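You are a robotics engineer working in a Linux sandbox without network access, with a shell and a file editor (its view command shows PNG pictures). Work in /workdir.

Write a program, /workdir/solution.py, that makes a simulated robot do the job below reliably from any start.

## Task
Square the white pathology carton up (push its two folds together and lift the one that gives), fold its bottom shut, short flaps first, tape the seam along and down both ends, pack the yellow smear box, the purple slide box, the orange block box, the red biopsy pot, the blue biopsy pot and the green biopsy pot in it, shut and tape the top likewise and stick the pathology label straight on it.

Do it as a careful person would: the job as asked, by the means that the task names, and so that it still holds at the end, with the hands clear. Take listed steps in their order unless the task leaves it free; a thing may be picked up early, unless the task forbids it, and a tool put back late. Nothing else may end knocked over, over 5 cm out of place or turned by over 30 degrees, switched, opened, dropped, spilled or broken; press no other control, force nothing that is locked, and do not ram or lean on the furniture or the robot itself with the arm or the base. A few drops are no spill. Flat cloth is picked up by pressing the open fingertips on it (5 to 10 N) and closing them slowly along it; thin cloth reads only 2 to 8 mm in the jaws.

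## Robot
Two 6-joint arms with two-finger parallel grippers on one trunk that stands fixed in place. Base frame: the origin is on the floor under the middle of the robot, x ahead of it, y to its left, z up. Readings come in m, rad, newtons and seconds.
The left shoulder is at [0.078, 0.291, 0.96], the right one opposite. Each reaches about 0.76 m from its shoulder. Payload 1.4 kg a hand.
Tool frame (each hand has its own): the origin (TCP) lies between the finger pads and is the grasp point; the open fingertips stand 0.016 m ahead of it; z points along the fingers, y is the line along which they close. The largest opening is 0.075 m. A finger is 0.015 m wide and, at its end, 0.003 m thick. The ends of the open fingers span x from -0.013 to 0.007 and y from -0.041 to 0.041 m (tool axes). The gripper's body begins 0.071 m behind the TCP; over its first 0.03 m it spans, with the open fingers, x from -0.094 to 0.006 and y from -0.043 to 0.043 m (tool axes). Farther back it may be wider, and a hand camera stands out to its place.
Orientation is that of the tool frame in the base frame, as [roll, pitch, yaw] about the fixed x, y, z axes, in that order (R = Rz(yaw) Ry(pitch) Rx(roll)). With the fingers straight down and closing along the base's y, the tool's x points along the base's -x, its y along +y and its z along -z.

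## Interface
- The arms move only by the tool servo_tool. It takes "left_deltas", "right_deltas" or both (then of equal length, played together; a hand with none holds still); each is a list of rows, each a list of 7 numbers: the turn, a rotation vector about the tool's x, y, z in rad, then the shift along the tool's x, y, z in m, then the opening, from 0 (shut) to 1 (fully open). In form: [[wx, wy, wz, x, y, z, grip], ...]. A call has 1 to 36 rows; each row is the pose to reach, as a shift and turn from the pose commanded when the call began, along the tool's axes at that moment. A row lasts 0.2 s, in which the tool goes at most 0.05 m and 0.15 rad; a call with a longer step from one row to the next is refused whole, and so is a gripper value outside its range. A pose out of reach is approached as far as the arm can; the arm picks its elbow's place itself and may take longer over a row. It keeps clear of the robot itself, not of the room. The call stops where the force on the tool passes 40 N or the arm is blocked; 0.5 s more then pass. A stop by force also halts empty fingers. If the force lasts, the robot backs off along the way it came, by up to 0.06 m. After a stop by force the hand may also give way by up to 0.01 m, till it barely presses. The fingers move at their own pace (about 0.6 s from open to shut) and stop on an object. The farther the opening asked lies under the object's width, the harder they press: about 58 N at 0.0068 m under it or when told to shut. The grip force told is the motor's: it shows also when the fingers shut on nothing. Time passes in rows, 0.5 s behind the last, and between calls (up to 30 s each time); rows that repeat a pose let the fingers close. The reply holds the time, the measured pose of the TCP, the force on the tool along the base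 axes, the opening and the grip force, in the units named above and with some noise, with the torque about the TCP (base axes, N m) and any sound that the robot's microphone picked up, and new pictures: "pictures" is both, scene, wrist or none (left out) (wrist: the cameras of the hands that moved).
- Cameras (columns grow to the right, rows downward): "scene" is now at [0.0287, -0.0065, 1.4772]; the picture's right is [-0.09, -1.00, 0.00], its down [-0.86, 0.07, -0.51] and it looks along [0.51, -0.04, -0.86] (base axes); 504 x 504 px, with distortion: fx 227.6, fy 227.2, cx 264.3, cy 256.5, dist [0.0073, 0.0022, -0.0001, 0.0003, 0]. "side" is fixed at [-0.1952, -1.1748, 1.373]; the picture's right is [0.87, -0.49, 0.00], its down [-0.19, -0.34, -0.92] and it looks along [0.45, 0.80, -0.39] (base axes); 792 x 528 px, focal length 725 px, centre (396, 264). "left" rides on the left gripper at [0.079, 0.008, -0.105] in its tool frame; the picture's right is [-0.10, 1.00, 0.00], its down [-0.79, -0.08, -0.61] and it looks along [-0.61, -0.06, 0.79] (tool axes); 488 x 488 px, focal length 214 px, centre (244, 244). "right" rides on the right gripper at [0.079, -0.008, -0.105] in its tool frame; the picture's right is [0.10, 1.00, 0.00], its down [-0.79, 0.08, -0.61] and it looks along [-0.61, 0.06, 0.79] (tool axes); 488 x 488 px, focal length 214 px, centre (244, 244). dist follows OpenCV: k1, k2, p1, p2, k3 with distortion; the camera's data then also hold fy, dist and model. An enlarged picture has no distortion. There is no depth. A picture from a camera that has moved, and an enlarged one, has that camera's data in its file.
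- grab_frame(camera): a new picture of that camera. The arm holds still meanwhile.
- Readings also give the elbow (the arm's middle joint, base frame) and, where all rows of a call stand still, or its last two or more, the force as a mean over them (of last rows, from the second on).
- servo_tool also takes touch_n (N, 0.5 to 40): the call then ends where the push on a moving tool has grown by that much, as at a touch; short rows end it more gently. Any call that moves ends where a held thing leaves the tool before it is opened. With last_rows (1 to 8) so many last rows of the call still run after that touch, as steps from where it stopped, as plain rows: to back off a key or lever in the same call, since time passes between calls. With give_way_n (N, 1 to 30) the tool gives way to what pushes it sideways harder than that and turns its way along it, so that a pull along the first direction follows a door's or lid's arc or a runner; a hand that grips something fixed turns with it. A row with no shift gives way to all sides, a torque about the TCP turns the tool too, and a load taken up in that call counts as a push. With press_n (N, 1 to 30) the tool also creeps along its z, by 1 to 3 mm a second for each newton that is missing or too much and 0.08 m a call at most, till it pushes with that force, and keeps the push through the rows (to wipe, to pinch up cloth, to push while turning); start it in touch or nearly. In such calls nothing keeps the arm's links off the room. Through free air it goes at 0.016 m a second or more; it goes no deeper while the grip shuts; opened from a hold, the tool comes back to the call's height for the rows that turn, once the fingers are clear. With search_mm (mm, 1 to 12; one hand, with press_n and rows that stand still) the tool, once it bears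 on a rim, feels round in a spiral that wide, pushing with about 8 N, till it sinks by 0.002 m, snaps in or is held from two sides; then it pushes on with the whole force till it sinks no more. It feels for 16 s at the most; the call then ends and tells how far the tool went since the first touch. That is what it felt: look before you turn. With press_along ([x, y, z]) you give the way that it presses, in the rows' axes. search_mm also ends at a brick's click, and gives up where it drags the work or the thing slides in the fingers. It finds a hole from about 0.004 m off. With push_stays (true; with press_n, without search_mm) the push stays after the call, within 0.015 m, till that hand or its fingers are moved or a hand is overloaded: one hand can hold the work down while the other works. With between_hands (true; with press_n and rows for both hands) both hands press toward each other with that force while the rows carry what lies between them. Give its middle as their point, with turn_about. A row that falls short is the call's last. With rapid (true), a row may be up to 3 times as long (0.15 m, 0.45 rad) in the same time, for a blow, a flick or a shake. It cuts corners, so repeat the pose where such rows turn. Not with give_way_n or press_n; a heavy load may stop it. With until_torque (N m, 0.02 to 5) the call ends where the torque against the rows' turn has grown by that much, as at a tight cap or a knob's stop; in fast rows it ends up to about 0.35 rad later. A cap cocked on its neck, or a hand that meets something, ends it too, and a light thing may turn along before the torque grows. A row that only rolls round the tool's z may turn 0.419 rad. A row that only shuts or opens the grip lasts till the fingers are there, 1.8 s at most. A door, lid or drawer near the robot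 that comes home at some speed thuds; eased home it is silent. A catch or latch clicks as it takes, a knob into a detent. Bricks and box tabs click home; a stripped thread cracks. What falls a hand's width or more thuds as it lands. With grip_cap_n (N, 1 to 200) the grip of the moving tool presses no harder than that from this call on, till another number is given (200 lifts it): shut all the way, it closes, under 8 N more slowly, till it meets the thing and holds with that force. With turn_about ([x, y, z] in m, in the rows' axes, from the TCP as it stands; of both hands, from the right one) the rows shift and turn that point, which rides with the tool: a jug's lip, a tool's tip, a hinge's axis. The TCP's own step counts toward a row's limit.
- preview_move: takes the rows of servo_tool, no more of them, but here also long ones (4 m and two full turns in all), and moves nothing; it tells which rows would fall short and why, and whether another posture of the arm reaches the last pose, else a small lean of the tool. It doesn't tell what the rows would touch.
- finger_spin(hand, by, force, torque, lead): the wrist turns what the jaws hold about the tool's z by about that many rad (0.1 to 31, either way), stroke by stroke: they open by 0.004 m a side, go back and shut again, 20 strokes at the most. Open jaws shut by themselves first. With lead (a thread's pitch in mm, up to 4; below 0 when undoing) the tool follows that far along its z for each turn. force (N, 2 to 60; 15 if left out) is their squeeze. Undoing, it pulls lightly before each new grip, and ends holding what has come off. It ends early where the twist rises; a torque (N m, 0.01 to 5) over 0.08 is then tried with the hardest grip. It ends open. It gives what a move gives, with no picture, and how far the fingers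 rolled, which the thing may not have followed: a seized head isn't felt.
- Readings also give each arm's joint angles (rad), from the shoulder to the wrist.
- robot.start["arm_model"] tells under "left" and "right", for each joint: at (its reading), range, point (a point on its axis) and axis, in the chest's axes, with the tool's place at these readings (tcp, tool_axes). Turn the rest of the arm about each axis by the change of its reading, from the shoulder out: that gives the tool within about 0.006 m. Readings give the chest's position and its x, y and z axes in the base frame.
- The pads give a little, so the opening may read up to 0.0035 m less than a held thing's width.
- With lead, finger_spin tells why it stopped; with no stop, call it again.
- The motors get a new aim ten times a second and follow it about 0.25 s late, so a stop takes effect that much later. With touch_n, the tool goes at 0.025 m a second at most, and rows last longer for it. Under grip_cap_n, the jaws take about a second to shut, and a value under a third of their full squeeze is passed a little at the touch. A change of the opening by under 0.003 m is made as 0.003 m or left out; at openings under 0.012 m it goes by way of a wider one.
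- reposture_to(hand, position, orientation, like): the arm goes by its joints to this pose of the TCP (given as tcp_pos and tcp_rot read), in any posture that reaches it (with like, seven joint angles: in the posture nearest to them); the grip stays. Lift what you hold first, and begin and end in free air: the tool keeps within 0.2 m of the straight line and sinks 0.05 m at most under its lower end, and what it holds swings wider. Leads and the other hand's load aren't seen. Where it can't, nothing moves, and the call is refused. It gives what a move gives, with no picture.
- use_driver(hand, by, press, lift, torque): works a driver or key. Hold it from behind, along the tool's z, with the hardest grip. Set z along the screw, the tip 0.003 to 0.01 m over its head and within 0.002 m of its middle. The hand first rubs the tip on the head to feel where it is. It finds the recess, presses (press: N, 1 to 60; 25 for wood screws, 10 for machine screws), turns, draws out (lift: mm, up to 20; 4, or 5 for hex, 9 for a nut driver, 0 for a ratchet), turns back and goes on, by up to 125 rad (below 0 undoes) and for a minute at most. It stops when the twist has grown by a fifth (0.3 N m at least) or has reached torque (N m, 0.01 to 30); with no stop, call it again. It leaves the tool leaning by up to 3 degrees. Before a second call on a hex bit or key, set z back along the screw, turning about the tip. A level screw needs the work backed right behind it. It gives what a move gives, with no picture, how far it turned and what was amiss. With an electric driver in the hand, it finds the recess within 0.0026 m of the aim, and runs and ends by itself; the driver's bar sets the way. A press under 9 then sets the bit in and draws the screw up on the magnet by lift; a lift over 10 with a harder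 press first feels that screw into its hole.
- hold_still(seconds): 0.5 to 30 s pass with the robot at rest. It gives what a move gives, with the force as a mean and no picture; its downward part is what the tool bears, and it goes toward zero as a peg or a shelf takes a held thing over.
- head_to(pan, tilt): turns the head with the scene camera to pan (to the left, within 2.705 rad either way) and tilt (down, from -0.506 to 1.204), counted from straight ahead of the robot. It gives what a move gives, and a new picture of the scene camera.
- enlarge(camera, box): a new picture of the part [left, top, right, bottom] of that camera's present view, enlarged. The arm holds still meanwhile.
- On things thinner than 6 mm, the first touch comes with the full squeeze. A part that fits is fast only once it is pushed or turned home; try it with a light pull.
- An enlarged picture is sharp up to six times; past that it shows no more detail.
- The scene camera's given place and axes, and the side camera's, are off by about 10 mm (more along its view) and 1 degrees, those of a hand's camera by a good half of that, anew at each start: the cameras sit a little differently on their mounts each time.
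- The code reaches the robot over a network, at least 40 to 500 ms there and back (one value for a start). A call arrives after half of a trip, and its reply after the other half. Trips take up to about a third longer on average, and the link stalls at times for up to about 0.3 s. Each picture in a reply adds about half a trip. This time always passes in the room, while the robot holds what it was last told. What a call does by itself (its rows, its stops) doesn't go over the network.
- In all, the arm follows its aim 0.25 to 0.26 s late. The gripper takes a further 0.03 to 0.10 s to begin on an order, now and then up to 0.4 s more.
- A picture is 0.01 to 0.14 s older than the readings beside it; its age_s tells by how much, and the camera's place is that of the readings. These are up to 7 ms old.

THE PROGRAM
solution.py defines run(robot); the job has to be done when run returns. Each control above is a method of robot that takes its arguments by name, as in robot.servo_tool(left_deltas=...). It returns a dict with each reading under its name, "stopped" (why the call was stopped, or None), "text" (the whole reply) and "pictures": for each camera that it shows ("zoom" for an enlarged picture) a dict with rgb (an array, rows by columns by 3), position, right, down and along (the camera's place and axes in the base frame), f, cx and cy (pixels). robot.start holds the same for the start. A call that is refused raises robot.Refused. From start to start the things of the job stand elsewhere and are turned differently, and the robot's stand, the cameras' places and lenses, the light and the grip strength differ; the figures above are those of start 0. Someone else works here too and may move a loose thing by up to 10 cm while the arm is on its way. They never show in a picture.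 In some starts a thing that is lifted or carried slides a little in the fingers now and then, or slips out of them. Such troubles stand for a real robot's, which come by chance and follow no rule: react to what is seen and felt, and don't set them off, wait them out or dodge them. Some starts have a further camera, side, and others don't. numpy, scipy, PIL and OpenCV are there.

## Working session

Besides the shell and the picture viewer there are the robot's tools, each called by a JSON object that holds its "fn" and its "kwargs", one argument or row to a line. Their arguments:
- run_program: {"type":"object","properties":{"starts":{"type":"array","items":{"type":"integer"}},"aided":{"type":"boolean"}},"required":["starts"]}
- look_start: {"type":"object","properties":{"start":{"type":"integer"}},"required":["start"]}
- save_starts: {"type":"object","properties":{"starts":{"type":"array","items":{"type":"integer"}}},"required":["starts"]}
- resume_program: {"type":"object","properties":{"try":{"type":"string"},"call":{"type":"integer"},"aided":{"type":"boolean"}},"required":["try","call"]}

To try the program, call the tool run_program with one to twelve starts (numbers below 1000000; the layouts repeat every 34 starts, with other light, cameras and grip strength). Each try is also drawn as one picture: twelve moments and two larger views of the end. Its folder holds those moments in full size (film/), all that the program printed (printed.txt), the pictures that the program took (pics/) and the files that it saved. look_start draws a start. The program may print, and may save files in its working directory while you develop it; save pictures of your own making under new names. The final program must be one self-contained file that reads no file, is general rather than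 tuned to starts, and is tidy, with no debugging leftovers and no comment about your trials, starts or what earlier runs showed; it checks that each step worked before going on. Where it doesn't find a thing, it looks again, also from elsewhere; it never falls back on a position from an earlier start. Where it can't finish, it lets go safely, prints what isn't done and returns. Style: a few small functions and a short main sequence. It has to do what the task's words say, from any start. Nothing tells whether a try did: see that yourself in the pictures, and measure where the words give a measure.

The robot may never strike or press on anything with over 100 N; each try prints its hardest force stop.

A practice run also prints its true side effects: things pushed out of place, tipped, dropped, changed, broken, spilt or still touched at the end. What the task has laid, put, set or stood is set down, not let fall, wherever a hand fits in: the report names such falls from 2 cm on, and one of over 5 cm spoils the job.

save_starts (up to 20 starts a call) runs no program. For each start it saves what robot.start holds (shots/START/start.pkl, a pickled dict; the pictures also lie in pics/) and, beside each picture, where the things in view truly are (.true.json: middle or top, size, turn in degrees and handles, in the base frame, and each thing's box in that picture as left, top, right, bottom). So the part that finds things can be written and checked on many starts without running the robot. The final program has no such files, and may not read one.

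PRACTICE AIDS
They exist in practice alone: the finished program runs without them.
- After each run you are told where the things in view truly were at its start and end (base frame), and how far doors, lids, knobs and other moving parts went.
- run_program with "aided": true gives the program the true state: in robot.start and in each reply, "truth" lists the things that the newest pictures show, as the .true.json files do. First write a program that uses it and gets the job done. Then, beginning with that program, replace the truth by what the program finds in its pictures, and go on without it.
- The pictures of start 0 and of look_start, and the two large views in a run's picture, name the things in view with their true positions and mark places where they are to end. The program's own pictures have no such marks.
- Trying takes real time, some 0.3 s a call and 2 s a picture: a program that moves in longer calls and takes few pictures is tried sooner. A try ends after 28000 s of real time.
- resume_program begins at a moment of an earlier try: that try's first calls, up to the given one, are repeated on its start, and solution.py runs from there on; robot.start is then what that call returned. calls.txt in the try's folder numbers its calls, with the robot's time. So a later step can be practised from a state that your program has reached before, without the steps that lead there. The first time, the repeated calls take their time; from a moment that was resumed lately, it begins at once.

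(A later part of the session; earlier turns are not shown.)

```bash
cd /workdir; ls; wc -l src/*.py; cat src/a_motion.py
```

```text
__pycache__
body.py
build.sh
cnt
collect.py
conf.json
dev.py
dry.sh
e1.py
e2.py
e3.py
e4.py
e5.py
e6.py
ed.py
fake
go.sh
h.py
kin.py
lay.py
main.py
merge.sh
mkfake.py
mot.py
off.py
old_src12
old_src13
old_src14
old_src15
old_src16
old_src7
old_src8
pics
rect.py
resume.txt
runs
s1.py
s10.py
s11.py
s12.py
s13.py
s14.py
s15.py
s16.py
s17.py
s18.py
s19.py
s2.py
s20.py
s3.py
s4.py
s5.py
s6.py
s7.py
s8.py
s9.py
safe_104.py
sheet.sh
sheetn.sh
shots
solution.py
src
start0
t1.py
t10.py
t11.py
t12.py
t13.py
t14.py
t15.py
t16.py
t17.py
t18.py
t19.py
t2.py
t20.py
t21.py
t22.py
t23.py
t24.py
t25.py
t26.py
t27.py
t28.py
t29.py
t3.py
t30.py
t31.py
t32.py
t33.py
t34.py
t35.py
t36.py
t37.py
t38.py
t4.py
t5.py
t6.py
t7.py
t8.py
t9.py
tools_m.py
use.sh
v
vt.py
   480 src/a_motion.py
   150 src/b_eyes.py
   551 src/b_scene.py
   473 src/c_job.py
   209 src/d_tape.py
   123 src/e_pack.py
    85 src/f_label.py
    50 src/y_job.py
     4 src/z_main.py
  2125 total
"""Squares a flat carton up, shuts and tapes its bottom, packs it, shuts and tapes its top and labels it."""
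import contextlib
import copy
import itertools

import cv2
import numpy as np
from scipy.optimize import least_squares
from scipy.spatial.transform import Rotation

HANDS = ('left', 'right')
ENDS = (('left', 1), ('right', -1))
TABLE = 0.74
Z = np.array([0., 0., 1.])
NO_PUSH = np.zeros(3)


class Trouble(Exception):
    """A step did not work."""


class Unseen(Trouble):
    """A thing is not seen, or not as it should be."""


class NoWay(Trouble):
    """A hand cannot get to a pose."""


class Stopped(Trouble):
    """The robot has cut a move short."""


# ---------------------------------------------------------------- geometry

def sind(a):
    return np.sin(np.radians(a))


def cosd(a):
    return np.cos(np.radians(a))


def unit(v):
    return np.asarray(v, float) / np.linalg.norm(v)


def bearing(v):
    return np.degrees(np.arctan2(v[1], v[0]))


def wrap(a, period=360):
    return (a + period / 2) % period - period / 2


def turn(v):
    return Rotation.from_rotvec(v).as_matrix()


def turn_of(R):
    return Rotation.from_matrix(R).as_rotvec()


def yawed(a):
    return turn(np.radians(a) * Z)


def frame(z, x):
    z = unit(z)
    x = unit(x - z * (x @ z))
    return np.column_stack([x, np.cross(z, x), z])


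def lean(ahead, side, pitch, tilt=0):
    """Tool frame that points down, pitched toward ahead and tilted toward side, with its camera behind."""
    return frame(sind(pitch) * ahead + cosd(pitch) * (sind(tilt) * side - cosd(tilt) * Z), -ahead)


def beads(*segments):
    """Spheres (x, y, z, radius) along segments (start, end, radius)."""
    rows = [np.r_[p, r] for a, b, r in segments
            for p in np.linspace(a, b, 2 + int(np.linalg.norm(np.subtract(b, a)) / max(r, 0.012)))]
    return np.array(rows).reshape(-1, 4)


def distance(points, block):
    """Signed distance of points from a block (centre, axes, half sizes)."""
    centre, axes, half = block
    d = np.abs((points - centre) @ axes) - half
    return np.linalg.norm(np.maximum(d, 0), axis=-1) + np.minimum(d.max(-1), 0)


# ---------------------------------------------------------------- arms

class Chain:
    """Kinematics of one arm."""
    USED = [0, 1, 3, 4, 5, 6]
    SHY = np.array([1, 1, 14, 1, 1, 1])  # A straight elbow does not bend again.

    def __init__(self, start, name):
        model, chest = start['arm_model'][name], np.array(start['chest position'])
        self.zero = np.array(model['at'])[self.USED]
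        self.low, self.high = np.array(model['range'])[self.USED].T
        self.points = np.array(model['point'])[self.USED] + chest
        self.axes = np.array([unit(a) for a in np.array(model['axis'])[self.USED]])
        self.cross = np.array([np.cross(np.eye(3), a) for a in self.axes])
        self.tcp = np.array(model['tcp']) + chest
        self.tool = Rotation.from_matrix(np.array(model['tool_axes']).T).as_matrix()

    def links(self, q):
        """Tool place and frame, joint places and joint axes, for one posture or many."""
        d = (np.asarray(q) - self.zero)[..., None, None]
        turns = np.eye(3) + np.sin(d) * self.cross + (1 - np.cos(d)) * (self.cross @ self.cross)
        R, t = np.broadcast_to(np.eye(3), d.shape[:-3] + (3, 3)), 0
        points, axes = [], []
        for k, (p, a) in enumerate(zip(self.points, self.axes)):
            points.append(R @ p + t)
            axes.append(R @ a)
            R = R @ turns[..., k, :, :]
            t = points[-1] - R @ p
        return R @ self.tcp + t, R @ self.tool, np.stack(points, -2), np.stack(axes, -2)

    def pose(self, q):
        return self.links(q)[:2]

    def jacobian(self, q):
        p, _, points, axes = self.links(q)
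        return np.vstack([np.cross(axes, p - points).T, axes.T])

    def near(self, p, R, q, rounds=40, tip=NO_PUSH, margin=0):
        """The posture next to q that comes nearest to a pose of the tip, and by how much it misses; the turn gives way first."""
        low, high = self.low + margin * self.SHY, self.high - margin
        for _ in range(rounds):
            p0, R0, points, axes = self.links(q)
            p0 = p0 + R0 @ tip
            miss = np.r_[p - p0, 0.03 * turn_of(R @ R0.T)]
            J = np.vstack([np.cross(axes, p0 - points).T, 0.03 * axes.T])
            for _ in range(3):
                step = J.T @ np.linalg.solve(J @ J.T + 2e-5 * np.eye(6), miss)
                free = np.where(step > 0, q < high, q > low) | (step == 0)
                if free.all():
                    break
                J *= free
            q = np.clip(q + step * 0.4 / max(0.4, np.abs(step).max()), low, high)
            if np.abs(step).max() < 1e-4:
                break
        return q, np.linalg.norm(miss)

    def solve(self, p, R, tip=NO_PUSH, most=1e-4):
        """A posture for a pose of the tip, or None."""
        facing = np.radians(bearing(p - R @ (tip + [0.044, 0, 0.15]) - self.points[0])) * self.axes[0][2]
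        found = []
        for roll in (0, -1.6, 1.6):
            found.append(self.near(p, R, np.array([facing, 0.4, 1.4, 0.6, 1.57, roll]), 25, tip, 0.04))
            if found[-1][1] < 1e-4:
                break
        q, miss = min(found, key=lambda result: result[1])
        return q if miss < most else None

    def slack(self, q):
        return np.minimum(q - self.low, self.high - q).min()


class Arm:
    """One arm: where its tip is wanted, how hard it is to push, and the command that makes the soft joints do so.
    told is the arm as its readings and commands have it; chain is the arm with the offsets of its joints and its base."""
    MISS = 0.008
    STIFFNESS = np.array([80., 80., 80., 10., 10., 10.])
    FRICTION, DRAG = np.array([[0.0045, 0.0078, 0.006, 0.0195, 0.0195, 0.016], [0.001, 0.002, 0.0023, 0.0057, 0.004, 0.004]])
    SAG = np.array([0, -0.0038, -0.0036, 0, 0, 0])
    PALM = beads(*[((x, -0.028, -0.086), (x, 0.028, -0.086), 0.017) for x in (-0.079, -0.044, -0.009)],
                 ((-0.044, 0, -0.125), (-0.044, 0, -0.17), 0.036),
                 ((0.085, 0, -0.108), (0.085, 0, -0.108), 0.022), ((0.085, 0, -0.108), (-0.01, 0, -0.14), 0.008))
    FINGER = beads(((0.004, 0.001, 0.014), (0.002, 0.007, -0.015), 0.003), ((0.002, 0.007, -0.015), (-0.004, 0.015, -0.06), 0.009),
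                   ((-0.011, 0.001, 0.014), (-0.036, 0.005, -0.017), 0.003), ((-0.036, 0.005, -0.017), (-0.083, 0.008, -0.056), 0.006),
                   ((-0.02, 0.015, -0.035), (-0.055, 0.015, -0.058), 0.01))

    def __init__(self, name, start):
        self.name = name
        self.told, self.chain = Chain(start, name), Chain(start, name)
        self.grip = 1.0
        self.tip = np.zeros(3)
        self.read(start)
        self.sent = self.reading
        self.restart()
        self.drop()

    def read(self, reply):
        self.reading = np.array(reply[self.name + '_tcp_pos']), Rotation.from_euler('xyz', reply[self.name + '_tcp_rot']).as_matrix()
        self.q = self.told.near(*self.reading, np.array(reply[self.name + '_joint angles'])[Chain.USED], 5)[0]
        self.pos, self.rot = self.chain.pose(self.q)
        self.width = reply[self.name + '_gripper_width']

    def restart(self):
        self.p, self.R = self.pos, self.rot
        self.wanted = self.turned = self.q
        self.push = NO_PUSH
        self.way, self.bend, self.trim, self.friction = np.zeros((4, 6))

    def correct(self, offsets, shift):
        self.chain.zero, self.chain.points, self.chain.tcp = self.told.zero - offsets, self.told.points + shift, self.told.tcp + shift
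        (self.pos, self.rot), (self.p, self.R) = self.chain.pose(self.q), self.chain.pose(self.wanted)

    def take(self, weight, centre, shape):
        self.weight, self.centre, self.cargo = weight, np.asarray(centre, float), shape
        self.source, self.span = (self.p, self.R), self.width

    def drop(self):
        self.take(0.0, NO_PUSH, beads())

    @contextlib.contextmanager
    def bare(self):
        """Leave what the hand holds out of its body for a while."""
        cargo, self.cargo = self.cargo, beads()
        try:
            yield
        finally:
            self.cargo = cargo

    @property
    def at(self):
        return self.pos + self.rot @ self.tip

    @property
    def goal(self):
        return self.p + self.R @ self.tip

    def holds(self, width):
        return abs(self.width - width) < 0.006

    def error(self):
        return np.linalg.norm(self.at - self.goal) + 0.1 * np.linalg.norm(turn_of(self.rot @ self.R.T))

    def posture(self, p, R, most=1e-4):
        return self.chain.solve(p, R, self.tip, most)

    def reaches(self, *poses):
        return all(self.posture(*pose[:2]) is not None for pose in poses)

    def softness(self, way):
        """How far the tool's command has to lead for each newton that the tip pushes this way."""
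        J = self.chain.jacobian(self.wanted)
        return np.linalg.norm(J[:3] @ (J.T @ np.r_[way, np.cross(self.R @ self.tip, way)] / self.STIFFNESS))

    def lead(self):
        return self.way * self.friction + self.bend

    def command(self):
        asked = np.clip(self.wanted + self.lead() + self.trim, self.chain.low + 0.028 * Chain.SHY, self.chain.high - 0.01)
        return (*self.told.pose(asked), self.grip)

    def aim(self, q, grip, push):
        """The joints give under the push and the load, and their friction grows with all that they bear."""
        self.p, self.R, points, axes = self.chain.links(q)
        self.wanted, self.grip, self.push = q, grip, push

        def torque(place, force, joints=6):
            return (np.cross(place - points, force) * axes).sum(1) * (np.arange(6) < joints)

        pushing, lifting = torque(self.goal, push), torque(self.p + self.R @ self.centre, self.weight * Z)
        own = (torque(points[1:3].mean(0), 15 * Z, 2) + torque(points[2:4].mean(0), 12 * Z, 3) + torque(points[4], 6 * Z, 4)
               + torque(self.p - self.R @ [0.03, 0, 0.1], 8 * Z))
        self.bend = (pushing + lifting) / self.STIFFNESS + self.SAG
        self.friction = self.FRICTION + self.DRAG * np.abs(pushing + lifting + own)
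        urge = q + 0.15 * pushing / self.STIFFNESS
        turns = np.abs(urge - self.turned) > 0.0015
        self.way = np.where(turns, np.sign(urge - self.turned), self.way)
        self.turned = np.where(turns | ((urge - self.turned) * self.way > 0), urge, self.turned)
        return self.command()

    def reach(self, p, R, grip, push):
        q, miss = self.chain.near(p, R, self.wanted, tip=self.tip, margin=0.04)
        dev('miss', self.name, miss)
        if miss > self.MISS:
            raise NoWay(f'the {self.name} hand cannot reach {np.round(p, 3)}')
        return self.aim(q, grip, push)

    def learn(self, normal=None):
        """Trim the command by what is left of the error; in touch with a face, take the face's place as felt."""
        if normal is not None:
            self.p = self.p + normal * ((self.at - self.goal) @ normal)
            before, self.wanted = self.wanted, self.chain.near(self.p, self.R, self.wanted)[0]
            self.turned = self.turned + self.wanted - before
        error = self.wanted - self.q
        self.trim = self.trim + error * np.where(error * self.way > 0, 0.9, 0.4)
        self.way = np.where(np.abs(error) > 0.003, np.sign(error), self.way)
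        return self.command()

    def body(self, q, grip=None):
        """Centres and radii of spheres that cover the hand, its load and the arm; the upper arm's come last."""
        p, R, points, _ = self.chain.links(q)
        finger = self.FINGER + [0, 0.0375 * (self.grip if grip is None else grip), 0, 0]
        hand = np.vstack([finger, finger * [1, -1, 1, 1], self.PALM, self.cargo])
        centres, radii = [p[..., None, :] + hand[:, :3] @ np.swapaxes(R, -1, -2)], [hand[:, 3]]
        for k, count, radius in ((3, 3, 0.046), (2, 7, 0.042), (1, 6, 0.04)):
            t = np.linspace(0, 1, count)[:, None]
            centres.append(points[..., k + 1, None, :] * (1 - t) + points[..., k, None, :] * t)
            radii.append(np.full(count, radius))
        return np.concatenate(centres, -2), np.concatenate(radii)


class Bot:
    """Both arms, and the things that their free moves go round."""

    def __init__(self, robot):
        self.robot, self.last, self.tries = robot, robot.start, 0
        self.arm = {h: Arm(h, robot.start) for h in HANDS}
        level = np.eye(3)
        self.things = {'table': ([0.7, 0, TABLE - 0.1], level, [0.53, 1.2, 0.1]),
                       'platform': ([0.0426, 0, 0.819], level, [0.1216, 0.4354, 0.035]),
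                       'mast': ([-0.02, 0, 1.2], level, [0.07, 0.07, 0.4]), 'head': ([0, 0, 1.5], level, [0.13, 0.13, 0.13])}

    def call(self, name, **arguments):
        try:
            reply = getattr(self.robot, name)(**arguments)
        except self.robot.Refused as refusal:
            raise Trouble(str(refusal)) from refusal
        if 'left_tcp_pos' in reply:
            self.last = reply
            for arm in self.arm.values():
                arm.read(reply)
        return reply

    def heard(self, sound):
        return any(line.startswith('heard') and sound in line for line in self.last['text'].split('\n'))

    def play(self, rows, **options):
        """Send rows of commanded poses (p, R, grip), in as many calls as they need."""
        done, total = 0, max(map(len, rows.values()))
        while done < total:
            deltas = {}
            for h, poses in rows.items():
                p0, R0 = self.arm[h].sent
                deltas[h] = np.array([[*turn_of(R0.T @ R), *(R0.T @ (p - p0)), g] for p, R, g in poses[done:done + 36]])
            n = min(1 + np.argmax(np.r_[np.linalg.norm(d[:-1, :3], axis=1) > 1.8, True]) for d in deltas.values())
            reply = self.call('servo_tool', rapid=True, **{h + '_deltas': d[:n].tolist() for h, d in deltas.items()}, **options)
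            done += n
            for h in rows:
                arm = self.arm[h]
                arm.sent = arm.told.pose(arm.q + arm.lead()) if f'{h} hand out of reach' in reply['text'] else rows[h][done - 1][:2]
            if reply['stopped']:
                self.after_stop(rows)
                raise Stopped(reply['stopped'])

    def after_stop(self, moved):
        """A stop makes both hands' commands their measured poses; a hand that was only holding takes up its push again."""
        for h, arm in self.arm.items():
            arm.sent = arm.reading
            if h in moved or not arm.push.any():
                arm.restart()
        for h, arm in self.arm.items():
            if arm.push.any():
                push, arm.push = arm.push, NO_PUSH
                self.go(h, push=push)

    def move(self, paths, speed=0.15, spin=0.6, rest=1, **options):
        """paths: hand -> waypoints (p, R, grip, push), None or left out for unchanged, passed in step by the hands."""
        rows, arms = {h: [] for h in paths}, {h: copy.copy(self.arm[h]) for h in paths}
        for k in range(max(map(len, paths.values()))):
            legs, n = {}, 1
            for h, way in paths.items():
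                arm = arms[h]
                now = (arm.goal, arm.R, arm.grip, arm.push)
                p, R, grip, push = [a if b is None else b for a, b in zip(now, (*way[min(k, len(way) - 1)], None, None, None))]
                legs[h] = now, p - now[0], turn_of(arm.R.T @ R), grip, push - arm.push
                n = max(n, *(np.linalg.norm(legs[h][i]) / most for i, most in ((1, 0.2 * speed), (2, 0.2 * spin), (4, 2))))
            n = int(np.ceil(n - 1e-6))
            for h, (now, shift, twist, grip, more) in legs.items():
                rows[h] += [arms[h].reach(now[0] + shift * t, now[1] @ turn(twist * t), grip, now[3] + more * t)
                            for t in np.arange(1, n + 1) / n]
        for h in paths:
            vars(self.arm[h]).update(vars(arms[h]))
        self.play({h: r + r[-1:] * rest for h, r in rows.items()}, **options)

    def go(self, h, p=None, R=None, grip=None, push=None, **options):
        self.move({h: [(p, R, grip, push)]}, **options)

    def both(self, steps, **options):
        self.move({h: [step[h] for step in steps] for h in steps[0]}, **options)

    def use(self, tip):
        for arm in self.arm.values():
            arm.tip = tip

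    def settle(self, *hands, within=0.002, tries=2):
        for _ in range(tries):
            off = [h for h in hands or HANDS if self.arm[h].error() > within]
            if any(self.arm[h].error() > 0.07 for h in off):
                raise Trouble('a hand is held up')
            if off:
                self.play({h: [self.arm[h].learn()] * 2 for h in off})

    def track(self, steps, speed=0.05, within=0.004, most=8):
        """Pass the steps one by one; what a tip falls short by is added to its push, up to most newtons."""
        extra = {h: NO_PUSH for h in steps[0]}
        for step in steps:
            for _ in range(3):
                self.move({h: [(p, R, g, push + extra[h])] for h, (p, R, g, push) in step.items()}, speed=speed, rest=0)
                short = {h: self.arm[h].goal - self.arm[h].at for h in step}
                for h in step:
                    more = extra[h] + 180 * short[h]
                    extra[h] = more * most / max(np.linalg.norm(more), most)
                if max(map(np.linalg.norm, short.values())) < within:
                    break

    def clearance(self, h, q, grip=None, but=()):
        """The least gap between an arm in these postures and the things, the other arm and its own shoulder."""
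        arm, other = self.arm[h], self.arm[HANDS[h == 'left']]
        centres, radii = arm.body(q, grip)
        gaps = [(distance(centres, block) - radii)[..., :-6].min(-1) for name, block in self.things.items() if name not in but]
        for mine, places, sizes in ((slice(None), *other.body(other.wanted)),
                                    (slice(-16), arm.chain.points[1] - np.outer([0, 0.05, 0.1], Z), 0.035)):
            squares = (centres[..., mine, :] ** 2).sum(-1)[..., None] + (places ** 2).sum(-1) - 2 * centres[..., mine, :] @ places.T
            gaps.append((np.sqrt(np.abs(squares)) - radii[mine, None] - sizes).min((-1, -2)) - 0.015)
        return np.min(gaps, axis=0)

    def leeway(self, h, poses, grip=None, but=()):
        """The least gap round a hand at these poses, less a little where it can hardly reach them; -1 where it cannot."""
        arm = self.arm[h]
        postures = [arm.posture(*pose[:2]) for pose in poses]
        if any(q is None for q in postures):
            return -1
        return min(0.015, self.clearance(h, np.array(postures), grip, ('table', *but)).min()) - 0.05 * max(0, 0.3 - min(map(arm.chain.slack, postures)))

    def route(self, h, goal, grip, but):
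        """Postures from the present one to the goal, by way of two others where the straight way is not clear."""
        arm, chance = self.arm[h], np.random.default_rng(0)
        ends = np.array([arm.wanted, goal])
        room = self.clearance(h, ends, grip, but)

        def judged(middle):
            corners = np.vstack([ends[0], middle, ends[1]])
            way = np.vstack([np.linspace(a, b, 2 + int(np.abs(b - a).max() / 0.04))[1:] for a, b in zip(corners, corners[1:])])
            wanted = np.min([np.abs(way - q).max(1) * 0.06 + r - 0.004 for q, r in zip(ends, room)], axis=0).clip(None, 0.03)
            lack = (wanted - self.clearance(h, way, grip, but)).clip(0)
            cost = 80 * np.linalg.norm(lack) + np.linalg.norm(np.diff(corners, axis=0), axis=1).sum()
            return cost, (lack / np.maximum(wanted, 0.006)).max(), middle, way

        def raised(up, back):
            return np.array([arm.chain.near(p + up * Z - back * R[:, 2], R, q, 8)[0] for q, p, R in zip(ends, *arm.chain.pose(ends))])

        best = judged(np.linspace(*ends, 4)[1:3])
        if best[1] > 0.1:
            best = min([best] + [judged(raised(up, back)) for up in (0, 0.04, 0.08, 0.14) for back in (0, 0.05)], key=lambda way: way[0])
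        for k in range(500):
            if best[1] < 0.1 + k / 1000:
                return best[3]
            trial = best[2] + chance.normal(0, chance.choice([0.04, 0.1, 0.25]), 6) * chance.choice([[1, 0], [0, 1], [1, 1]])[:, None]
            best = min(best, judged(np.clip(trial, arm.chain.low + 0.05 * Chain.SHY, arm.chain.high - 0.08)), key=lambda way: way[0])
        raise NoWay(f'the {h} hand finds no free way')

    def travel(self, h, p, R, grip=None, speed=0.35, but=()):
        """Move a hand's tip through free air to a pose."""
        arm = self.arm[h]
        grip = arm.grip if grip is None else grip
        goal = arm.posture(p, R, arm.MISS)
        if goal is None:
            raise NoWay(f'the {h} hand cannot reach {np.round(p, 3)}')
        dev('miss', h, 0.03 * np.linalg.norm(turn_of(R.T @ arm.chain.pose(goal)[1])))
        self.settle(h, within=0.014)
        arm.trim = np.zeros(6)
        way = np.vstack([arm.wanted, self.route(h, goal, max(grip, arm.grip), but)])
        places, frames = arm.chain.pose(way)
        twists = Rotation.from_matrix(frames[1:] @ frames[:-1].transpose(0, 2, 1)).magnitude()
        lengths = np.max([np.linalg.norm(np.diff(places, axis=0), axis=1), 0.28 * twists, 0.28 * np.abs(np.diff(way, axis=0)).max(1)], axis=0)
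        along = np.r_[0, np.cumsum(lengths + 1e-6)]
        n = 2 + int(1.3 * along[-1] / (0.2 * speed))
        t = np.arange(1, n + 1) / n
        marks = along[-1] * (0.5 * t + 0.25 * (1 - np.cos(np.pi * t)))
        rows = [arm.aim(q, grip, NO_PUSH) for q in np.column_stack([np.interp(marks, along, joint) for joint in way.T])]
        self.play({h: rows + rows[-1:]})

    def park(self, *hands):
        """Put hands aside, out of the head camera's view of the table; if none are named, those that are free."""
        for h, side in ENDS:
            arm, out = self.arm[h], yawed(55 * side)
            place = np.array([0.25, 0.57 * side, 1.0])
            if (h in hands or not (hands or arm.weight or arm.push.any())) and np.linalg.norm(arm.p - place) > 0.01:
                R = lean(out[:, 0], out[:, 1], 15)
                self.travel(h, place + R @ arm.tip, R)
```

```bash
cd /workdir; cat src/c_job.py
```

```text
# ---------------------------------------------------------------- the carton

TIP = np.array([-0.0035, 0, 0.016])
FOLDING, TAPING, LABELLING = Pose((0.425, 0), 20, 0), Pose((0.508, -0.025), 58, 0), Pose((0.49, 0), 10, 0)


def approach(bot, find, poses, close_up=lambda: None, known=None):
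    """Bring hands to the poses (p, R, grip) that belong to a thing, and look again from there until it stays where it is."""
    thing, before = known or find(), None
    for _ in range(5):
        for h, pose in poses(thing).items():
            bot.travel(h, *pose[:3])
        if before is not None and thing.off(before) < 0.025:
            bot.settle(*poses(thing), tries=3)
            return thing
        before, thing = thing, close_up() or find()
    raise Trouble('a thing does not stay in its place')


def put_down(bot, h, p, R, grip):
    """Set what a hand holds down, with the tool at this pose, and let go of it."""
    arm = bot.arm[h]
    arm.tip = np.zeros(3)
    bot.travel(h, p + 0.035 * Z, R, speed=0.15)
    bot.settle(h)
    bot.go(h, p + 0.003 * Z, speed=0.05)
    arm.drop()
    bot.move({h: [(p,), (p,), (p, R, grip), (p,), (p,), (p + 0.06 * Z,)]}, grip_cap_n=200)


def withdraw(bot):
    """Lift what is held, stop pressing, let go, put the held things back (but for the label) and bring the hands aside."""
    for h, arm in sorted(bot.arm.items(), key=lambda item: -item[1].weight):
        arm.restart()
        if not arm.holds(arm.span):
            arm.drop()
        if not len(arm.cargo):
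            bot.go(h, grip=max(arm.grip, 0.3), rest=3, grip_cap_n=200)
        for step in [0.035 * Z] * 4 if arm.weight else [0.004 * Z - 0.02 * arm.R[:, 2]] * 3:
            with contextlib.suppress(NoWay):
                bot.go(h, arm.goal + step, speed=0.08, rest=0)
    bot.park()
    for h, arm in bot.arm.items():
        if arm.weight:
            put_down(bot, h, *arm.source, min(1, (arm.span + 0.025) / 0.075))
    bot.park()


def slide_flat(bot, scene):
    """Press on the flat carton with both hands and slide it to where they can get at its folds."""
    needs = np.vstack([patch(0.1, 0.16), grid([-0.03, 0.015], [0.198, -0.208], [0])])
    goal = scene.spot(Pose((0.42, 0), 5, TABLE), needs, 30, 16)

    def pressing(flat, share=0, z=None, force=0):
        swing, z = np.clip(goal.angle - flat.angle, -45, 45), z or 0.05 + 0.15 * sind(scene.gape)
        start, line = (Pose(flat.top + t * (goal.top - flat.top), swing * (t - 0.5), TABLE) for t in (0, share))
        pitches = {s: np.interp(start.at(0, 0.1 * s, 0)[0], [0.3, 0.38, 0.52, 0.62], [3, 25, 25, 40]) for _, s in ENDS}
        return {h: (line.at(0, 0.1 * s, z), lean(line.U, -s * line.V, pitches[s], 20), 0, -force * Z) for h, s in ENDS}

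    for _ in range(5):
        flat = scene.find_flat()
        if scene.gape > 20 or flat.off(goal) < 0.035 and np.diff(scene.lack(np.array([goal.values, flat.values]), needs)) < 0.006:
            return
        bot.use(TIP)
        flat = approach(bot, scene.find_flat, pressing, known=flat)
        beyond = 1 + 0.005 / flat.off(goal)
        bot.both([pressing(flat, 0, 0.009), pressing(flat, 0, 0.009, 6)], speed=0.04)
        bot.both([pressing(flat, share, 0.009, 6) for share in (0.3, 0.7, beyond)], speed=0.05)
        bot.both([pressing(flat, beyond, 0.009), pressing(flat, beyond)], speed=0.08)
        scene.expect_box(Pose(goal.top, flat.angle + np.clip(goal.angle - flat.angle, -45, 45), TABLE))


def swung(flat, a):
    """How far the right fold has moved when the carton is a degrees open."""
    return 0.15 * ((1 - cosd(a)) * flat.V + sind(a) * Z)


def diagonal(a):
    return np.hypot(0.22 + 0.15 * cosd(a), 0.15 * sind(a))


def touch_folds(bot, scene, height):
    """Set the left fingertips on the table against one fold, and a right fingertip against the other, so high over the table."""
    left, right = bot.arm['left'], bot.arm['right']

    def at_folds(flat, z=0.05):
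        frames = {tilt: turn(np.radians(tilt) * flat.U) @ lean(flat.U, flat.V, 20) for tilt in (-38, -32, -26, 16)}
        tilt = max((-38, -32, -26), key=lambda tilt: bot.leeway('left', [(flat.at(0, 0.197, 0.003), frames[tilt])], 0, ['carton']) - tilt / 2500)
        return {'left': (flat.at(0, 0.197, z + 0.003), frames[tilt], 0), 'right': (flat.at(0, -0.198, z) + swung(flat, scene.gape), frames[16], 1)}

    left.tip, right.tip = np.array([0.002, -0.003, 0.016]), np.array([0.002, -0.0375, 0.016])
    flat = approach(bot, scene.find_flat, at_folds)
    bot.both([at_folds(flat, 0.02)])
    bot.settle()
    bot.move({h: [pose, (None, None, None, -3 * Z)] for h, pose in at_folds(flat, 0).items()}, speed=0.03)
    pl, pr = np.r_[left.goal[:2], left.at[2]], np.r_[right.goal[:2], right.at[2] + height]
    for inward in (0.001, 0.005, 0.01, 0.016):
        bot.go('right', pr + inward * flat.V, push=NO_PUSH, speed=0.02)
        for _ in range(2):
            if abs(right.at[2] - pr[2]) > 0.001:
                bot.settle('right', within=0, tries=1)
    bot.go('left', pl - 0.012 * flat.V, speed=0.015)
    bot.move({'left': [(None, None, None, -4 * flat.V - 2 * Z)], 'right': [(None, None, None, 4 * flat.V)]}, speed=0.03)
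    dev('say', 'touch', np.linalg.norm(right.at - left.at), right.at[2] - pr[2], left.at[2], pr[2], np.degrees(np.arcsin(left.R[:, 2] @ flat.V)), flat.values, scene.gape)
    return flat


def lift_fold(bot, flat, gape, most):
    """Push the two folds together and lift the right one, with less force as the carton gives. Tells where that fold lay."""
    left, right = bot.arm['left'], bot.arm['right']
    start, excess = right.at - swung(flat, gape), np.linalg.norm(right.at - left.at) - diagonal(gape)
    most = min(most, 0.15 / right.softness(flat.V))
    steps = [(gape + min(0.7 * force, 11), force) for force in np.linspace(8, most, 6)] + [(a, most) for a in (16, 22, 29, 37, 46, 55) if a > gape + 12]

    def gives(a, force):
        p = start + swung(flat, a) - 0.012 * Z * np.clip(a / 45 - 0.2, 0, 1)
        push = force * unit(np.r_[right.at[:2], p[2]] - left.at)
        bot.move({'left': [(None, None, None, push * [1, 1, 0] - 3 * Z)], 'right': [(p, None, None, -push)]}, speed=0.04)
        slip = diagonal(a) + excess - np.linalg.norm(right.at - left.at) - 0.0007 * (force - 4)
        dev('gape', a, force, slip, right.at - start)
        return -0.02 < slip < 0.018

    if abs(excess) < 0.016 and all(gives(a, min(force, 5.6 / sind(a))) for a, force in steps):
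        return start
    bot.move({'left': [(None, None, None, -2 * flat.V - 2 * Z)], 'right': [(None, None, None, 2 * flat.V)]})
    bot.move({'left': [(left.at, None, None, NO_PUSH)], 'right': [(start + swung(flat, gape + 4), None, None, flat.V)]}, speed=0.06)
    bot.move({'left': [(left.goal + 0.01 * flat.V,)], 'right': [(right.goal - 0.02 * flat.V, None, None, NO_PUSH)]}, speed=0.06)
    raise Trouble('the carton does not open')


def square_up(bot, scene):
    """Open the carton and fold it past square, as it springs back."""
    def fold(a, along, down):
        return start + swung(flat, a) - 0.012 * Z, None, None, along * flat.V - down * Z

    slide_flat(bot, scene)
    height, force = ((0.0075, 22), (0.006, 26), (0.009, 26))[bot.tries % 3]
    flat = touch_folds(bot, scene, height)
    scene.pried = True
    start = lift_fold(bot, flat, scene.gape, force)
    angles = [a for a in range(60, 96, 5) if a > scene.gape + 10]
    bot.move({'left': [(None, None, None, -2 * flat.V - 3 * Z)], 'right': [fold(a, max(2, 10 - a / 10), (a - 47) / 6) for a in angles]}, speed=0.06)
    bot.go('right', *fold(98, 0.5, 10))
    dev('square')
    bot.move({'left': [(None, None, None, NO_PUSH), (bot.arm['left'].goal + 0.03 * flat.V + 0.04 * Z,)]})
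    scene.expect_box(flat.moved(0, 0.075).raised(LYING))
    try:
        bot.park('left')
        bot.move({'right': [fold(a, 0, 10) for a in range(100, 121, 5)]}, speed=0.06)
        bot.move({'right': [fold(a, 0, 8) for a in range(125, 141, 5)]}, speed=0.06, rest=30)
        dev('overfolded')
        bot.move({'right': [fold(a, 0, 2) for a in range(140, 84, -5)]}, speed=0.08)
        bot.move({'right': [(fold(a, 0, 0)[0] + way, None, None, NO_PUSH) for a, way in ((85, 0.005 * Z), (75, 0.012 * Z), (85, 0.05 * (Z - flat.V)))]}, speed=0.05)
        bot.park()
        dev('left')
        scene.find_box()
        if abs(scene.skew) > 12:
            raise Trouble('the carton springs back')
    except Trouble:
        scene.gape = 70
        scene.expect_box(flat)
        raise


def overturn(bot, scene, move, goal):
    """Make a move that is to leave the carton at the goal with its open end showing, and see which way up it is then."""
    before = scene.box, scene.flaps
    try:
        move()
    except Trouble as trouble:
        dev('retry', trouble)
        withdraw(bot)
    scene.expect_box(goal)
    bot.park()
    if not scene.shows_box(goal, np.zeros(4)):
        scene.shows_box(*before)
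        raise Trouble('the carton has not turned over')


def stand_up(bot, scene, rim):
    """Pinch the upper flap at the lying carton's near end, and stand the carton with that end up."""
    box = scene.spot(FOLDING.raised(rim), swing=15)

    def way(tube, side, pitch, skew, steep):
        def across(U, pitch):
            return frame(sind(pitch) * U - cosd(pitch) * Z, side * np.cross(Z, U))

        def tilted(a, up):
            tall = rim - TABLE + 0.068
            p = box.at(0.153 * cosd(a) - tall * sind(a) - 0.0765, 0, TABLE - rim + tall * cosd(a) + 0.153 * sind(a) + up)
            return p, across(box.U, np.interp(a, [0, 20], [40, 38] if steep else [25, 30]))

        R = across(tube.U, pitch)
        p = tube.at(-0.0505, 0, 0) - 0.056 * R[:, 2]
        low, inward = p - 0.044 * cosd(pitch) * Z, 0.4 * side * max(-side * p[1], 0) * np.array([0, 1, 0])
        poses = [(low - 0.04 * tube.U, R), (low, R), (p, R), (p + 0.11 * Z + inward, R), tilted(20, 0.03), tilted(20, -0.002)]
        return [(p, R @ turn([0, np.radians(skew), 0])) for p, R in poses + [tilted(a, -0.005) for a in (15, 8, 0)]]

    def carry():
        holds = [(h, side, pitch, skew, steep) for pitch in (55, 62, 68, 50) for steep in (0, 1) for skew in (0, 20, -20) for h, side in ENDS[::-1]]
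        merits = [min(0.008, bot.leeway(h, way(scene.box, *hold), 1, ['carton'])) - k / 5000 for k, (h, *hold) in enumerate(holds)]
        h, *hold = holds[np.argmax(merits)]
        dev('stand', h, hold, max(merits))
        if max(merits) < -0.5:
            raise NoWay('the carton is out of reach')
        arm = bot.arm[h]
        poses = way(approach(bot, scene.find_box, lambda tube: {h: (*way(tube, *hold)[0], 1)}, known=scene.box), *hold)
        bot.move({h: poses[1:3]}, speed=0.06)
        bot.go(h, grip=0, rest=7, grip_cap_n=20)
        bot.move({h: poses[3:5]}, speed=0.12)
        dev('carried')
        bot.move({h: poses[5:6]}, speed=0.04)
        bot.go(h, grip=0.4, rest=2, grip_cap_n=200)
        bot.move({h: poses[6:]}, speed=0.06)
        bot.go(h, arm.goal - 0.06 * arm.R[:, 2], grip=0.6)

    bot.use(np.zeros(3))
    scene.find_box()
    overturn(bot, scene, carry, box)


def on_flap(hinge, inward, R, a, force, grip=0, radius=0.057):
    """The fingertip's waypoint for pressing a flap to a degrees from upright."""
    along, out = sind(a) * inward + cosd(a) * Z, sind(a) * Z - cosd(a) * inward
    gap = 0.002 + 0.0095 * abs(R[:, 0] @ out) + 0.003 * abs(R[:, 1] @ out)
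    return hinge + radius * along + gap * out, R, grip, -force * out


def plough(bot, scene, h, side):
    """Push a short flap in, with the other hand behind the carton."""
    other = HANDS[h == 'left']

    def ready(box):
        n = -side * box.V
        R = lean(-n, box.U, 53, 15) if other == 'left' else lean(-n, box.U, np.interp(box.top[2], [UPRIGHT, UPTURNED], [22, 35]), 20) @ yawed(180)
        return {other: (box.at(0, -0.149 * side, -0.04), R, 1),
                h: (box.at(0.012, 0.1865 * side, 0.035), lean(n, box.U, 2.5 * side - 7.5, 25), 0)}

    bot.use(TIP)
    box = approach(bot, scene.find_box, ready)
    U, n, R = box.U, -side * box.V, bot.arm[h].R
    hinge, stop = box.at(0.012, 0.1115 * side, 0), box.at(0, -0.119 * side, -0.04)
    bot.go(other, stop, speed=0.1)
    bot.settle()
    way = [(hinge - 0.045 * n + 0.033 * Z,), (hinge - 0.015 * n + 0.033 * Z, R, 0, 2.5 * n - 3 * Z), (hinge + 0.02 * n + 0.033 * Z,)]
    way += [on_flap(hinge, n, R, 60, 4.5)] + [on_flap(hinge, n, lean(n, U, 0, 20), a, 4.5) for a in (75, 90)]
    bot.move({h: way, other: [(stop, None, 1, -f * n) for f in (0, 2, 2, 1.5, 0.5, 0)]}, speed=0.04)
    dev('ploughed')
    bot.move({h: [on_flap(hinge, n, lean(n, U, 0, 20), a, 0) for a in (70, 50)] + [(hinge + 0.11 * Z - 0.03 * n, lean(n, U, 20, 30))],
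              other: [(stop,), (stop,), (stop + 0.04 * n + 0.03 * Z,)]}, speed=0.1)
    scene.expect_flap(LEFT if side > 0 else RIGHT, 45)


def fold_short_flaps(bot, scene):
    """Plough each short flap in, then fold both far past square, as they spring back."""
    def pressed(box, a, force, up=0):
        pitch = np.interp(a, [110, 135, 160], [38, 32, 19])
        return {h: on_flap(box.at(0.012, 0.1115 * s, up), -s * box.V, lean(-s * box.V, box.U, pitch, 17), a, force, radius=0.06) for h, s in ENDS}

    shift_box(bot, scene, FOLDING, 0.05, 15)
    for (h, side), flap in zip(ENDS[::-1], (RIGHT, LEFT)):
        if scene.flaps[flap] < 25:
            plough(bot, scene, h, side)
    bot.use(TIP)
    box = approach(bot, scene.find_box, lambda box: pressed(box, 30, 0, 0.03))
    bot.both([pressed(box, 45, 0), pressed(box, 70, 4)] + [pressed(box, a, a / 24) for a in (90, 105, 120, 135)], speed=0.05, rest=2)
    dev('overfolded')
    bot.both([pressed(box, a, 0) for a in (110, 90, 75)] + [pressed(box, 75, 0, 0.085)], speed=0.1)
    for flap in (LEFT, RIGHT):
        scene.expect_flap(flap, 85)
    bot.park()
    scene.find_box(LEFT, RIGHT)
    if min(scene.flaps[[LEFT, RIGHT]]) < 65:
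        raise Trouble('the short flaps do not stay down')


def pinched(box, side, a, back=0, down=0):
    """The left hand's waypoint for holding a long flap by its left end, folded to a degrees."""
    along = cosd(a) * Z - side * sind(a) * box.U
    R = turn(np.radians(10) * (a / 84) ** 3 * box.U) @ frame(-cosd(20) * box.V - sind(20) * along, -along)
    return box.at(0.0765 * side, 0.086, 0) + 0.045 * along - back * R[:, 2], R, None, -down * Z


def pinch(bot, scene, h, pose):
    """Close a hand's fingertips on a flap; pose gives the waypoint for a carton and a distance back along the fingers."""
    bot.arm[h].tip = TIP
    box = approach(bot, scene.find_box, lambda box: {h: (*pose(box, 0.06)[:2], 0.5)})
    bot.move({h: [pose(box, 0)]}, speed=0.08)
    bot.go(h, grip=0, rest=6, grip_cap_n=30)
    return box


def let_go(bot, h):
    arm = bot.arm[h]
    bot.go(h, grip=0.4, rest=3, grip_cap_n=200)
    bot.go(h, arm.goal - 0.06 * arm.R[:, 2])


def shift_box(bot, scene, place, within=0.025, swing=0, avoid=()):
    """Slide the carton to a place: by a long flap, in as many pinches as the hands need, or between the hands once it is taped."""
    def held(box, end, side, pitch, back=0):
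        a = max(scene.flaps[FAR if side > 0 else NEAR], 0)
        along, out = cosd(a) * Z - side * sind(a) * box.U, end * box.V
        R = frame(-cosd(pitch) * out - sind(pitch) * along, sind(pitch) * out - cosd(pitch) * along)
        return box.at(0.0765 * side, 0.045 * end, 0) + 0.048 * along - back * R[:, 2], R

    def path(box):
        return [Pose(values, values[2], box.top[2]) for values in np.linspace(box.values, goal.values, 7)]

    def merit(h, *hold):
        poses = [held(scene.box, *hold, 0.06)] + [held(box, *hold) for box in path(scene.box)]
        count = next((k for k, pose in enumerate(poses) if bot.leeway(h, [pose], 0.5, ['carton']) < 0.002), len(poses))
        return count - 1 if count < len(poses) or bot.arm[h].reaches(held(goal, *hold, 0.06)) else count - 1.5

    goal = scene.spot(place.raised(scene.box.top[2]), swing=swing, avoid=avoid)
    for _ in range(5):
        if scene.find_box(FAR, NEAR).off(goal) < within:
            return
        if scene.taped:
            slide_clasped(bot, scene, goal)
            continue
        bot.park()
        bot.use(TIP)
        ways = [(h, end, side * end, pitch) for pitch in (48, 33, 65, 85) for side in (1, -1) for h, end in ENDS]
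        count, _, (h, *hold) = max((merit(*way), -k, way) for k, way in enumerate(ways))
        dev('way', count, h, hold)
        if count < 2:
            break
        stops = path(pinch(bot, scene, h, lambda box, back: held(box, *hold, back)))[1:int(count)]
        bot.move({h: [held(box, *hold) for box in stops]}, speed=0.06, spin=0.35)
        scene.expect_box(stops[-1], 0, scene.flaps)
        let_go(bot, h)
    raise Trouble('the carton cannot be slid to its place')


def press_short_flaps(bot, box):
    """Press both short flaps down with the open right fingers, which go in beyond the middle to miss the near flap's edge."""
    arm = bot.arm['right']
    arm.tip = TIP
    bot.travel('right', box.at(-0.012, 0, 0.1), lean(box.U, box.V, 36), 1)
    bot.go('right', box.at(0.02, 0, 0.035))
    bot.settle('right')
    bot.move({'right': [(box.at(0.02, 0, -0.018),), (box.at(-0.012, 0, -0.018),)]}, speed=0.05)
    dev('peek', 'pressed', box.top, 0.4)
    if arm.at[2] > box.top[2] + 0.004:
        raise Trouble('the short flaps do not go down')


def fold_long_flap(bot, scene, side):
    """Fold a long flap with a pinch; for the first, the right fingers keep the short flaps out of its way."""
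    flap = FAR if side > 0 else NEAR
    start, first = max(scene.flaps[flap], 0), max(scene.flaps[[FAR, NEAR]]) < 20
    bot.park('right')
    box = pinch(bot, scene, 'left', lambda box, back: pinched(box, side, start, back))
    if first:
        press_short_flaps(bot, box)
    with contextlib.suppress(Stopped):
        bot.move({'left': [pinched(box, side, a, 0, 4) for a in np.linspace(start, 45, 4)[1:]]}, speed=0.05, spin=0.4)
    if first:
        bot.move({'right': [(box.at(-0.015, 0, 0.1),), (box.at(-0.06, -0.06, 0.13),)]})
    with contextlib.suppress(Stopped):
        bot.move({'left': [pinched(box, side, a, 0, 6) for a in (60, 72, 84)]}, spin=0.4, rest=40)
    dev('84')
    bot.move({'left': [pinched(box, side, a) for a in (65, 45)]}, spin=0.4)
    let_go(bot, 'left')
    scene.expect_flap(flap, 43)


def fold_long_flaps(bot, scene):
    shift_box(bot, scene, TAPING)
    for side, flap in ((1, FAR), (-1, NEAR)):
        if scene.flaps[flap] < 35:
            fold_long_flap(bot, scene, side)
    bot.park()
    scene.find_box(FAR, NEAR)
    if min(scene.flaps[[FAR, NEAR]]) < 35:
        raise Trouble('the long flaps do not stay down')


def hold_shut(bot, scene):
    """Press both long flaps shut with the open left fingers, one on each."""
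    arm = bot.arm['left']

    def over(box, z, grip=1, force=0, share=1):
        middle = 0.038 * (sind(scene.flaps[NEAR]) - sind(scene.flaps[FAR]))
        return box.at(share * middle, 0.06, z), lean(-box.V, box.U, 38), grip, -force * Z

    arm.tip = TIP
    for _ in range(3):
        box = approach(bot, lambda: scene.find_box(FAR, NEAR), lambda box: {'left': over(box, 0.08)})
        bot.move({'left': [over(box, 0.066)]}, speed=0.04)
        bot.settle('left', within=0.001)
        bot.move({'left': [over(box, 0.04), over(box, 0.025, 0.9, 6, 0.5), over(box, 0.01, 0.7, 18, 0)]}, speed=0.04, rest=3)
        scene.expect_box(box, 0, SHUT)
        dev('held')
        box = scene.find_box(FAR, NEAR)
        if min(scene.flaps[[FAR, NEAR]]) > 75:
            return box
        bot.move({'left': [(None, None, None, NO_PUSH), (arm.goal + 0.1 * Z,)]}, speed=0.06)
        scene.expect_box(box, 0, [43, 88] * 2)
    raise Trouble('the long flaps do not shut')


def clasped(p, angle, share=0, gap=0, force=5):
    """Waypoints for a finger pad of each hand on the carton's two ends; share is how far the hands have turned for carrying it."""
    U, V, _ = yawed(angle).T
    pitches, tilt = 15 + (1 - share) * np.array([25, 42]), 25 + 7 * share
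    return {h: (p + s * (0.113 + gap) * V, frame(cosd(tilt) * (sind(a) * U - cosd(a) * Z) - s * sind(tilt) * V, -cosd(a) * U - sind(a) * Z),
                1, -s * force * V) for (h, s), a in zip(ENDS, pitches)}


def clasp(bot, scene):
    """Take the shut carton between the hands by the near top corners of its ends. Gives the middle between them."""
    bot.park()
    for h, s in ENDS:
        bot.arm[h].tip = np.array([-0.003, s * 0.0375, 0.016])
    box = approach(bot, scene.find_box, lambda box: clasped(box.at(-0.075, 0, -0.002), box.angle, 0, 0.018))
    grip = box.moved(-0.061, 0, -0.015)
    bot.both([clasped(grip.top, box.angle, 0, 0.012, 0)], speed=0.06)
    bot.settle()
    carry_clasped(bot, [clasped(grip.top, box.angle, 0, -0.003, 0), clasped(grip.top, box.angle)], 0.03)
    dev('squeezed')
    return grip


def carry_clasped(bot, steps, speed=0.05):
    bot.both(steps, speed=speed)
    dev('say', 'clasp', np.linalg.norm(bot.arm['left'].at - bot.arm['right'].at))
    if np.linalg.norm(bot.arm['left'].at - bot.arm['right'].at) < 0.2:
        raise Trouble('the carton is not between the hands')


def unclasp(bot, p, angle, share):
    bot.both([clasped(p + up * Z, angle, share * part, gap, 0) for up, part, gap in ((0, 1, 0), (0, 1, 0.02), (0.05, 0.5, 0.03))], speed=0.08)


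def tip_over(bot, scene):
    """Lift the carton by its near side, and let it down on its far side."""
    tube = scene.spot(Pose((0.4865, 0), 8, LYING), patch(0.15, 0.113))
    edge = tube.moved(-0.1265, 0).raised(TABLE)

    def corner(a):
        return edge.at(0.213 * sind(a - 40), 0, 0.213 * cosd(a - 40))

    def carry():
        grip = clasp(bot, scene)
        lift = [clasped(np.r_[(grip.top + (corner(54) - grip.top) * t)[:2], corner(min(54 * t, 40))[2] + 0.012],
                        grip.angle + (edge.angle - grip.angle) * t, t) for t in np.linspace(0, 1, 7)[1:]]
        carry_clasped(bot, lift[:2])
        carry_clasped(bot, lift[2:])
        dev('hanging')
        bot.both([clasped(corner(a), edge.angle, 1) for a in range(54, 91, 9)], speed=0.05)
        dev('tipped')
        unclasp(bot, corner(90), edge.angle, 1)

    overturn(bot, scene, carry, tube)
    scene.taped = False


def slide_clasped(bot, scene, box):
    grip, goal = clasp(bot, scene), box.moved(-0.061, 0, -0.015)
    carry_clasped(bot, [clasped(np.r_[values[:2], goal.top[2]], values[2]) for values in np.linspace(grip.values, goal.values, 6)[1:]])
    dev('turned')
    scene.expect_box(box, 0, SHUT)
    unclasp(bot, goal.top, goal.angle, 0)
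    bot.park()


def turn_box(bot, scene):
    """Slide the shut carton round to where the right hand can lay the label along it, clear of the tape gun's own place."""
    shift_box(bot, scene, LABELLING, 0.035, avoid=gun_blocks(scene.home).values())
```

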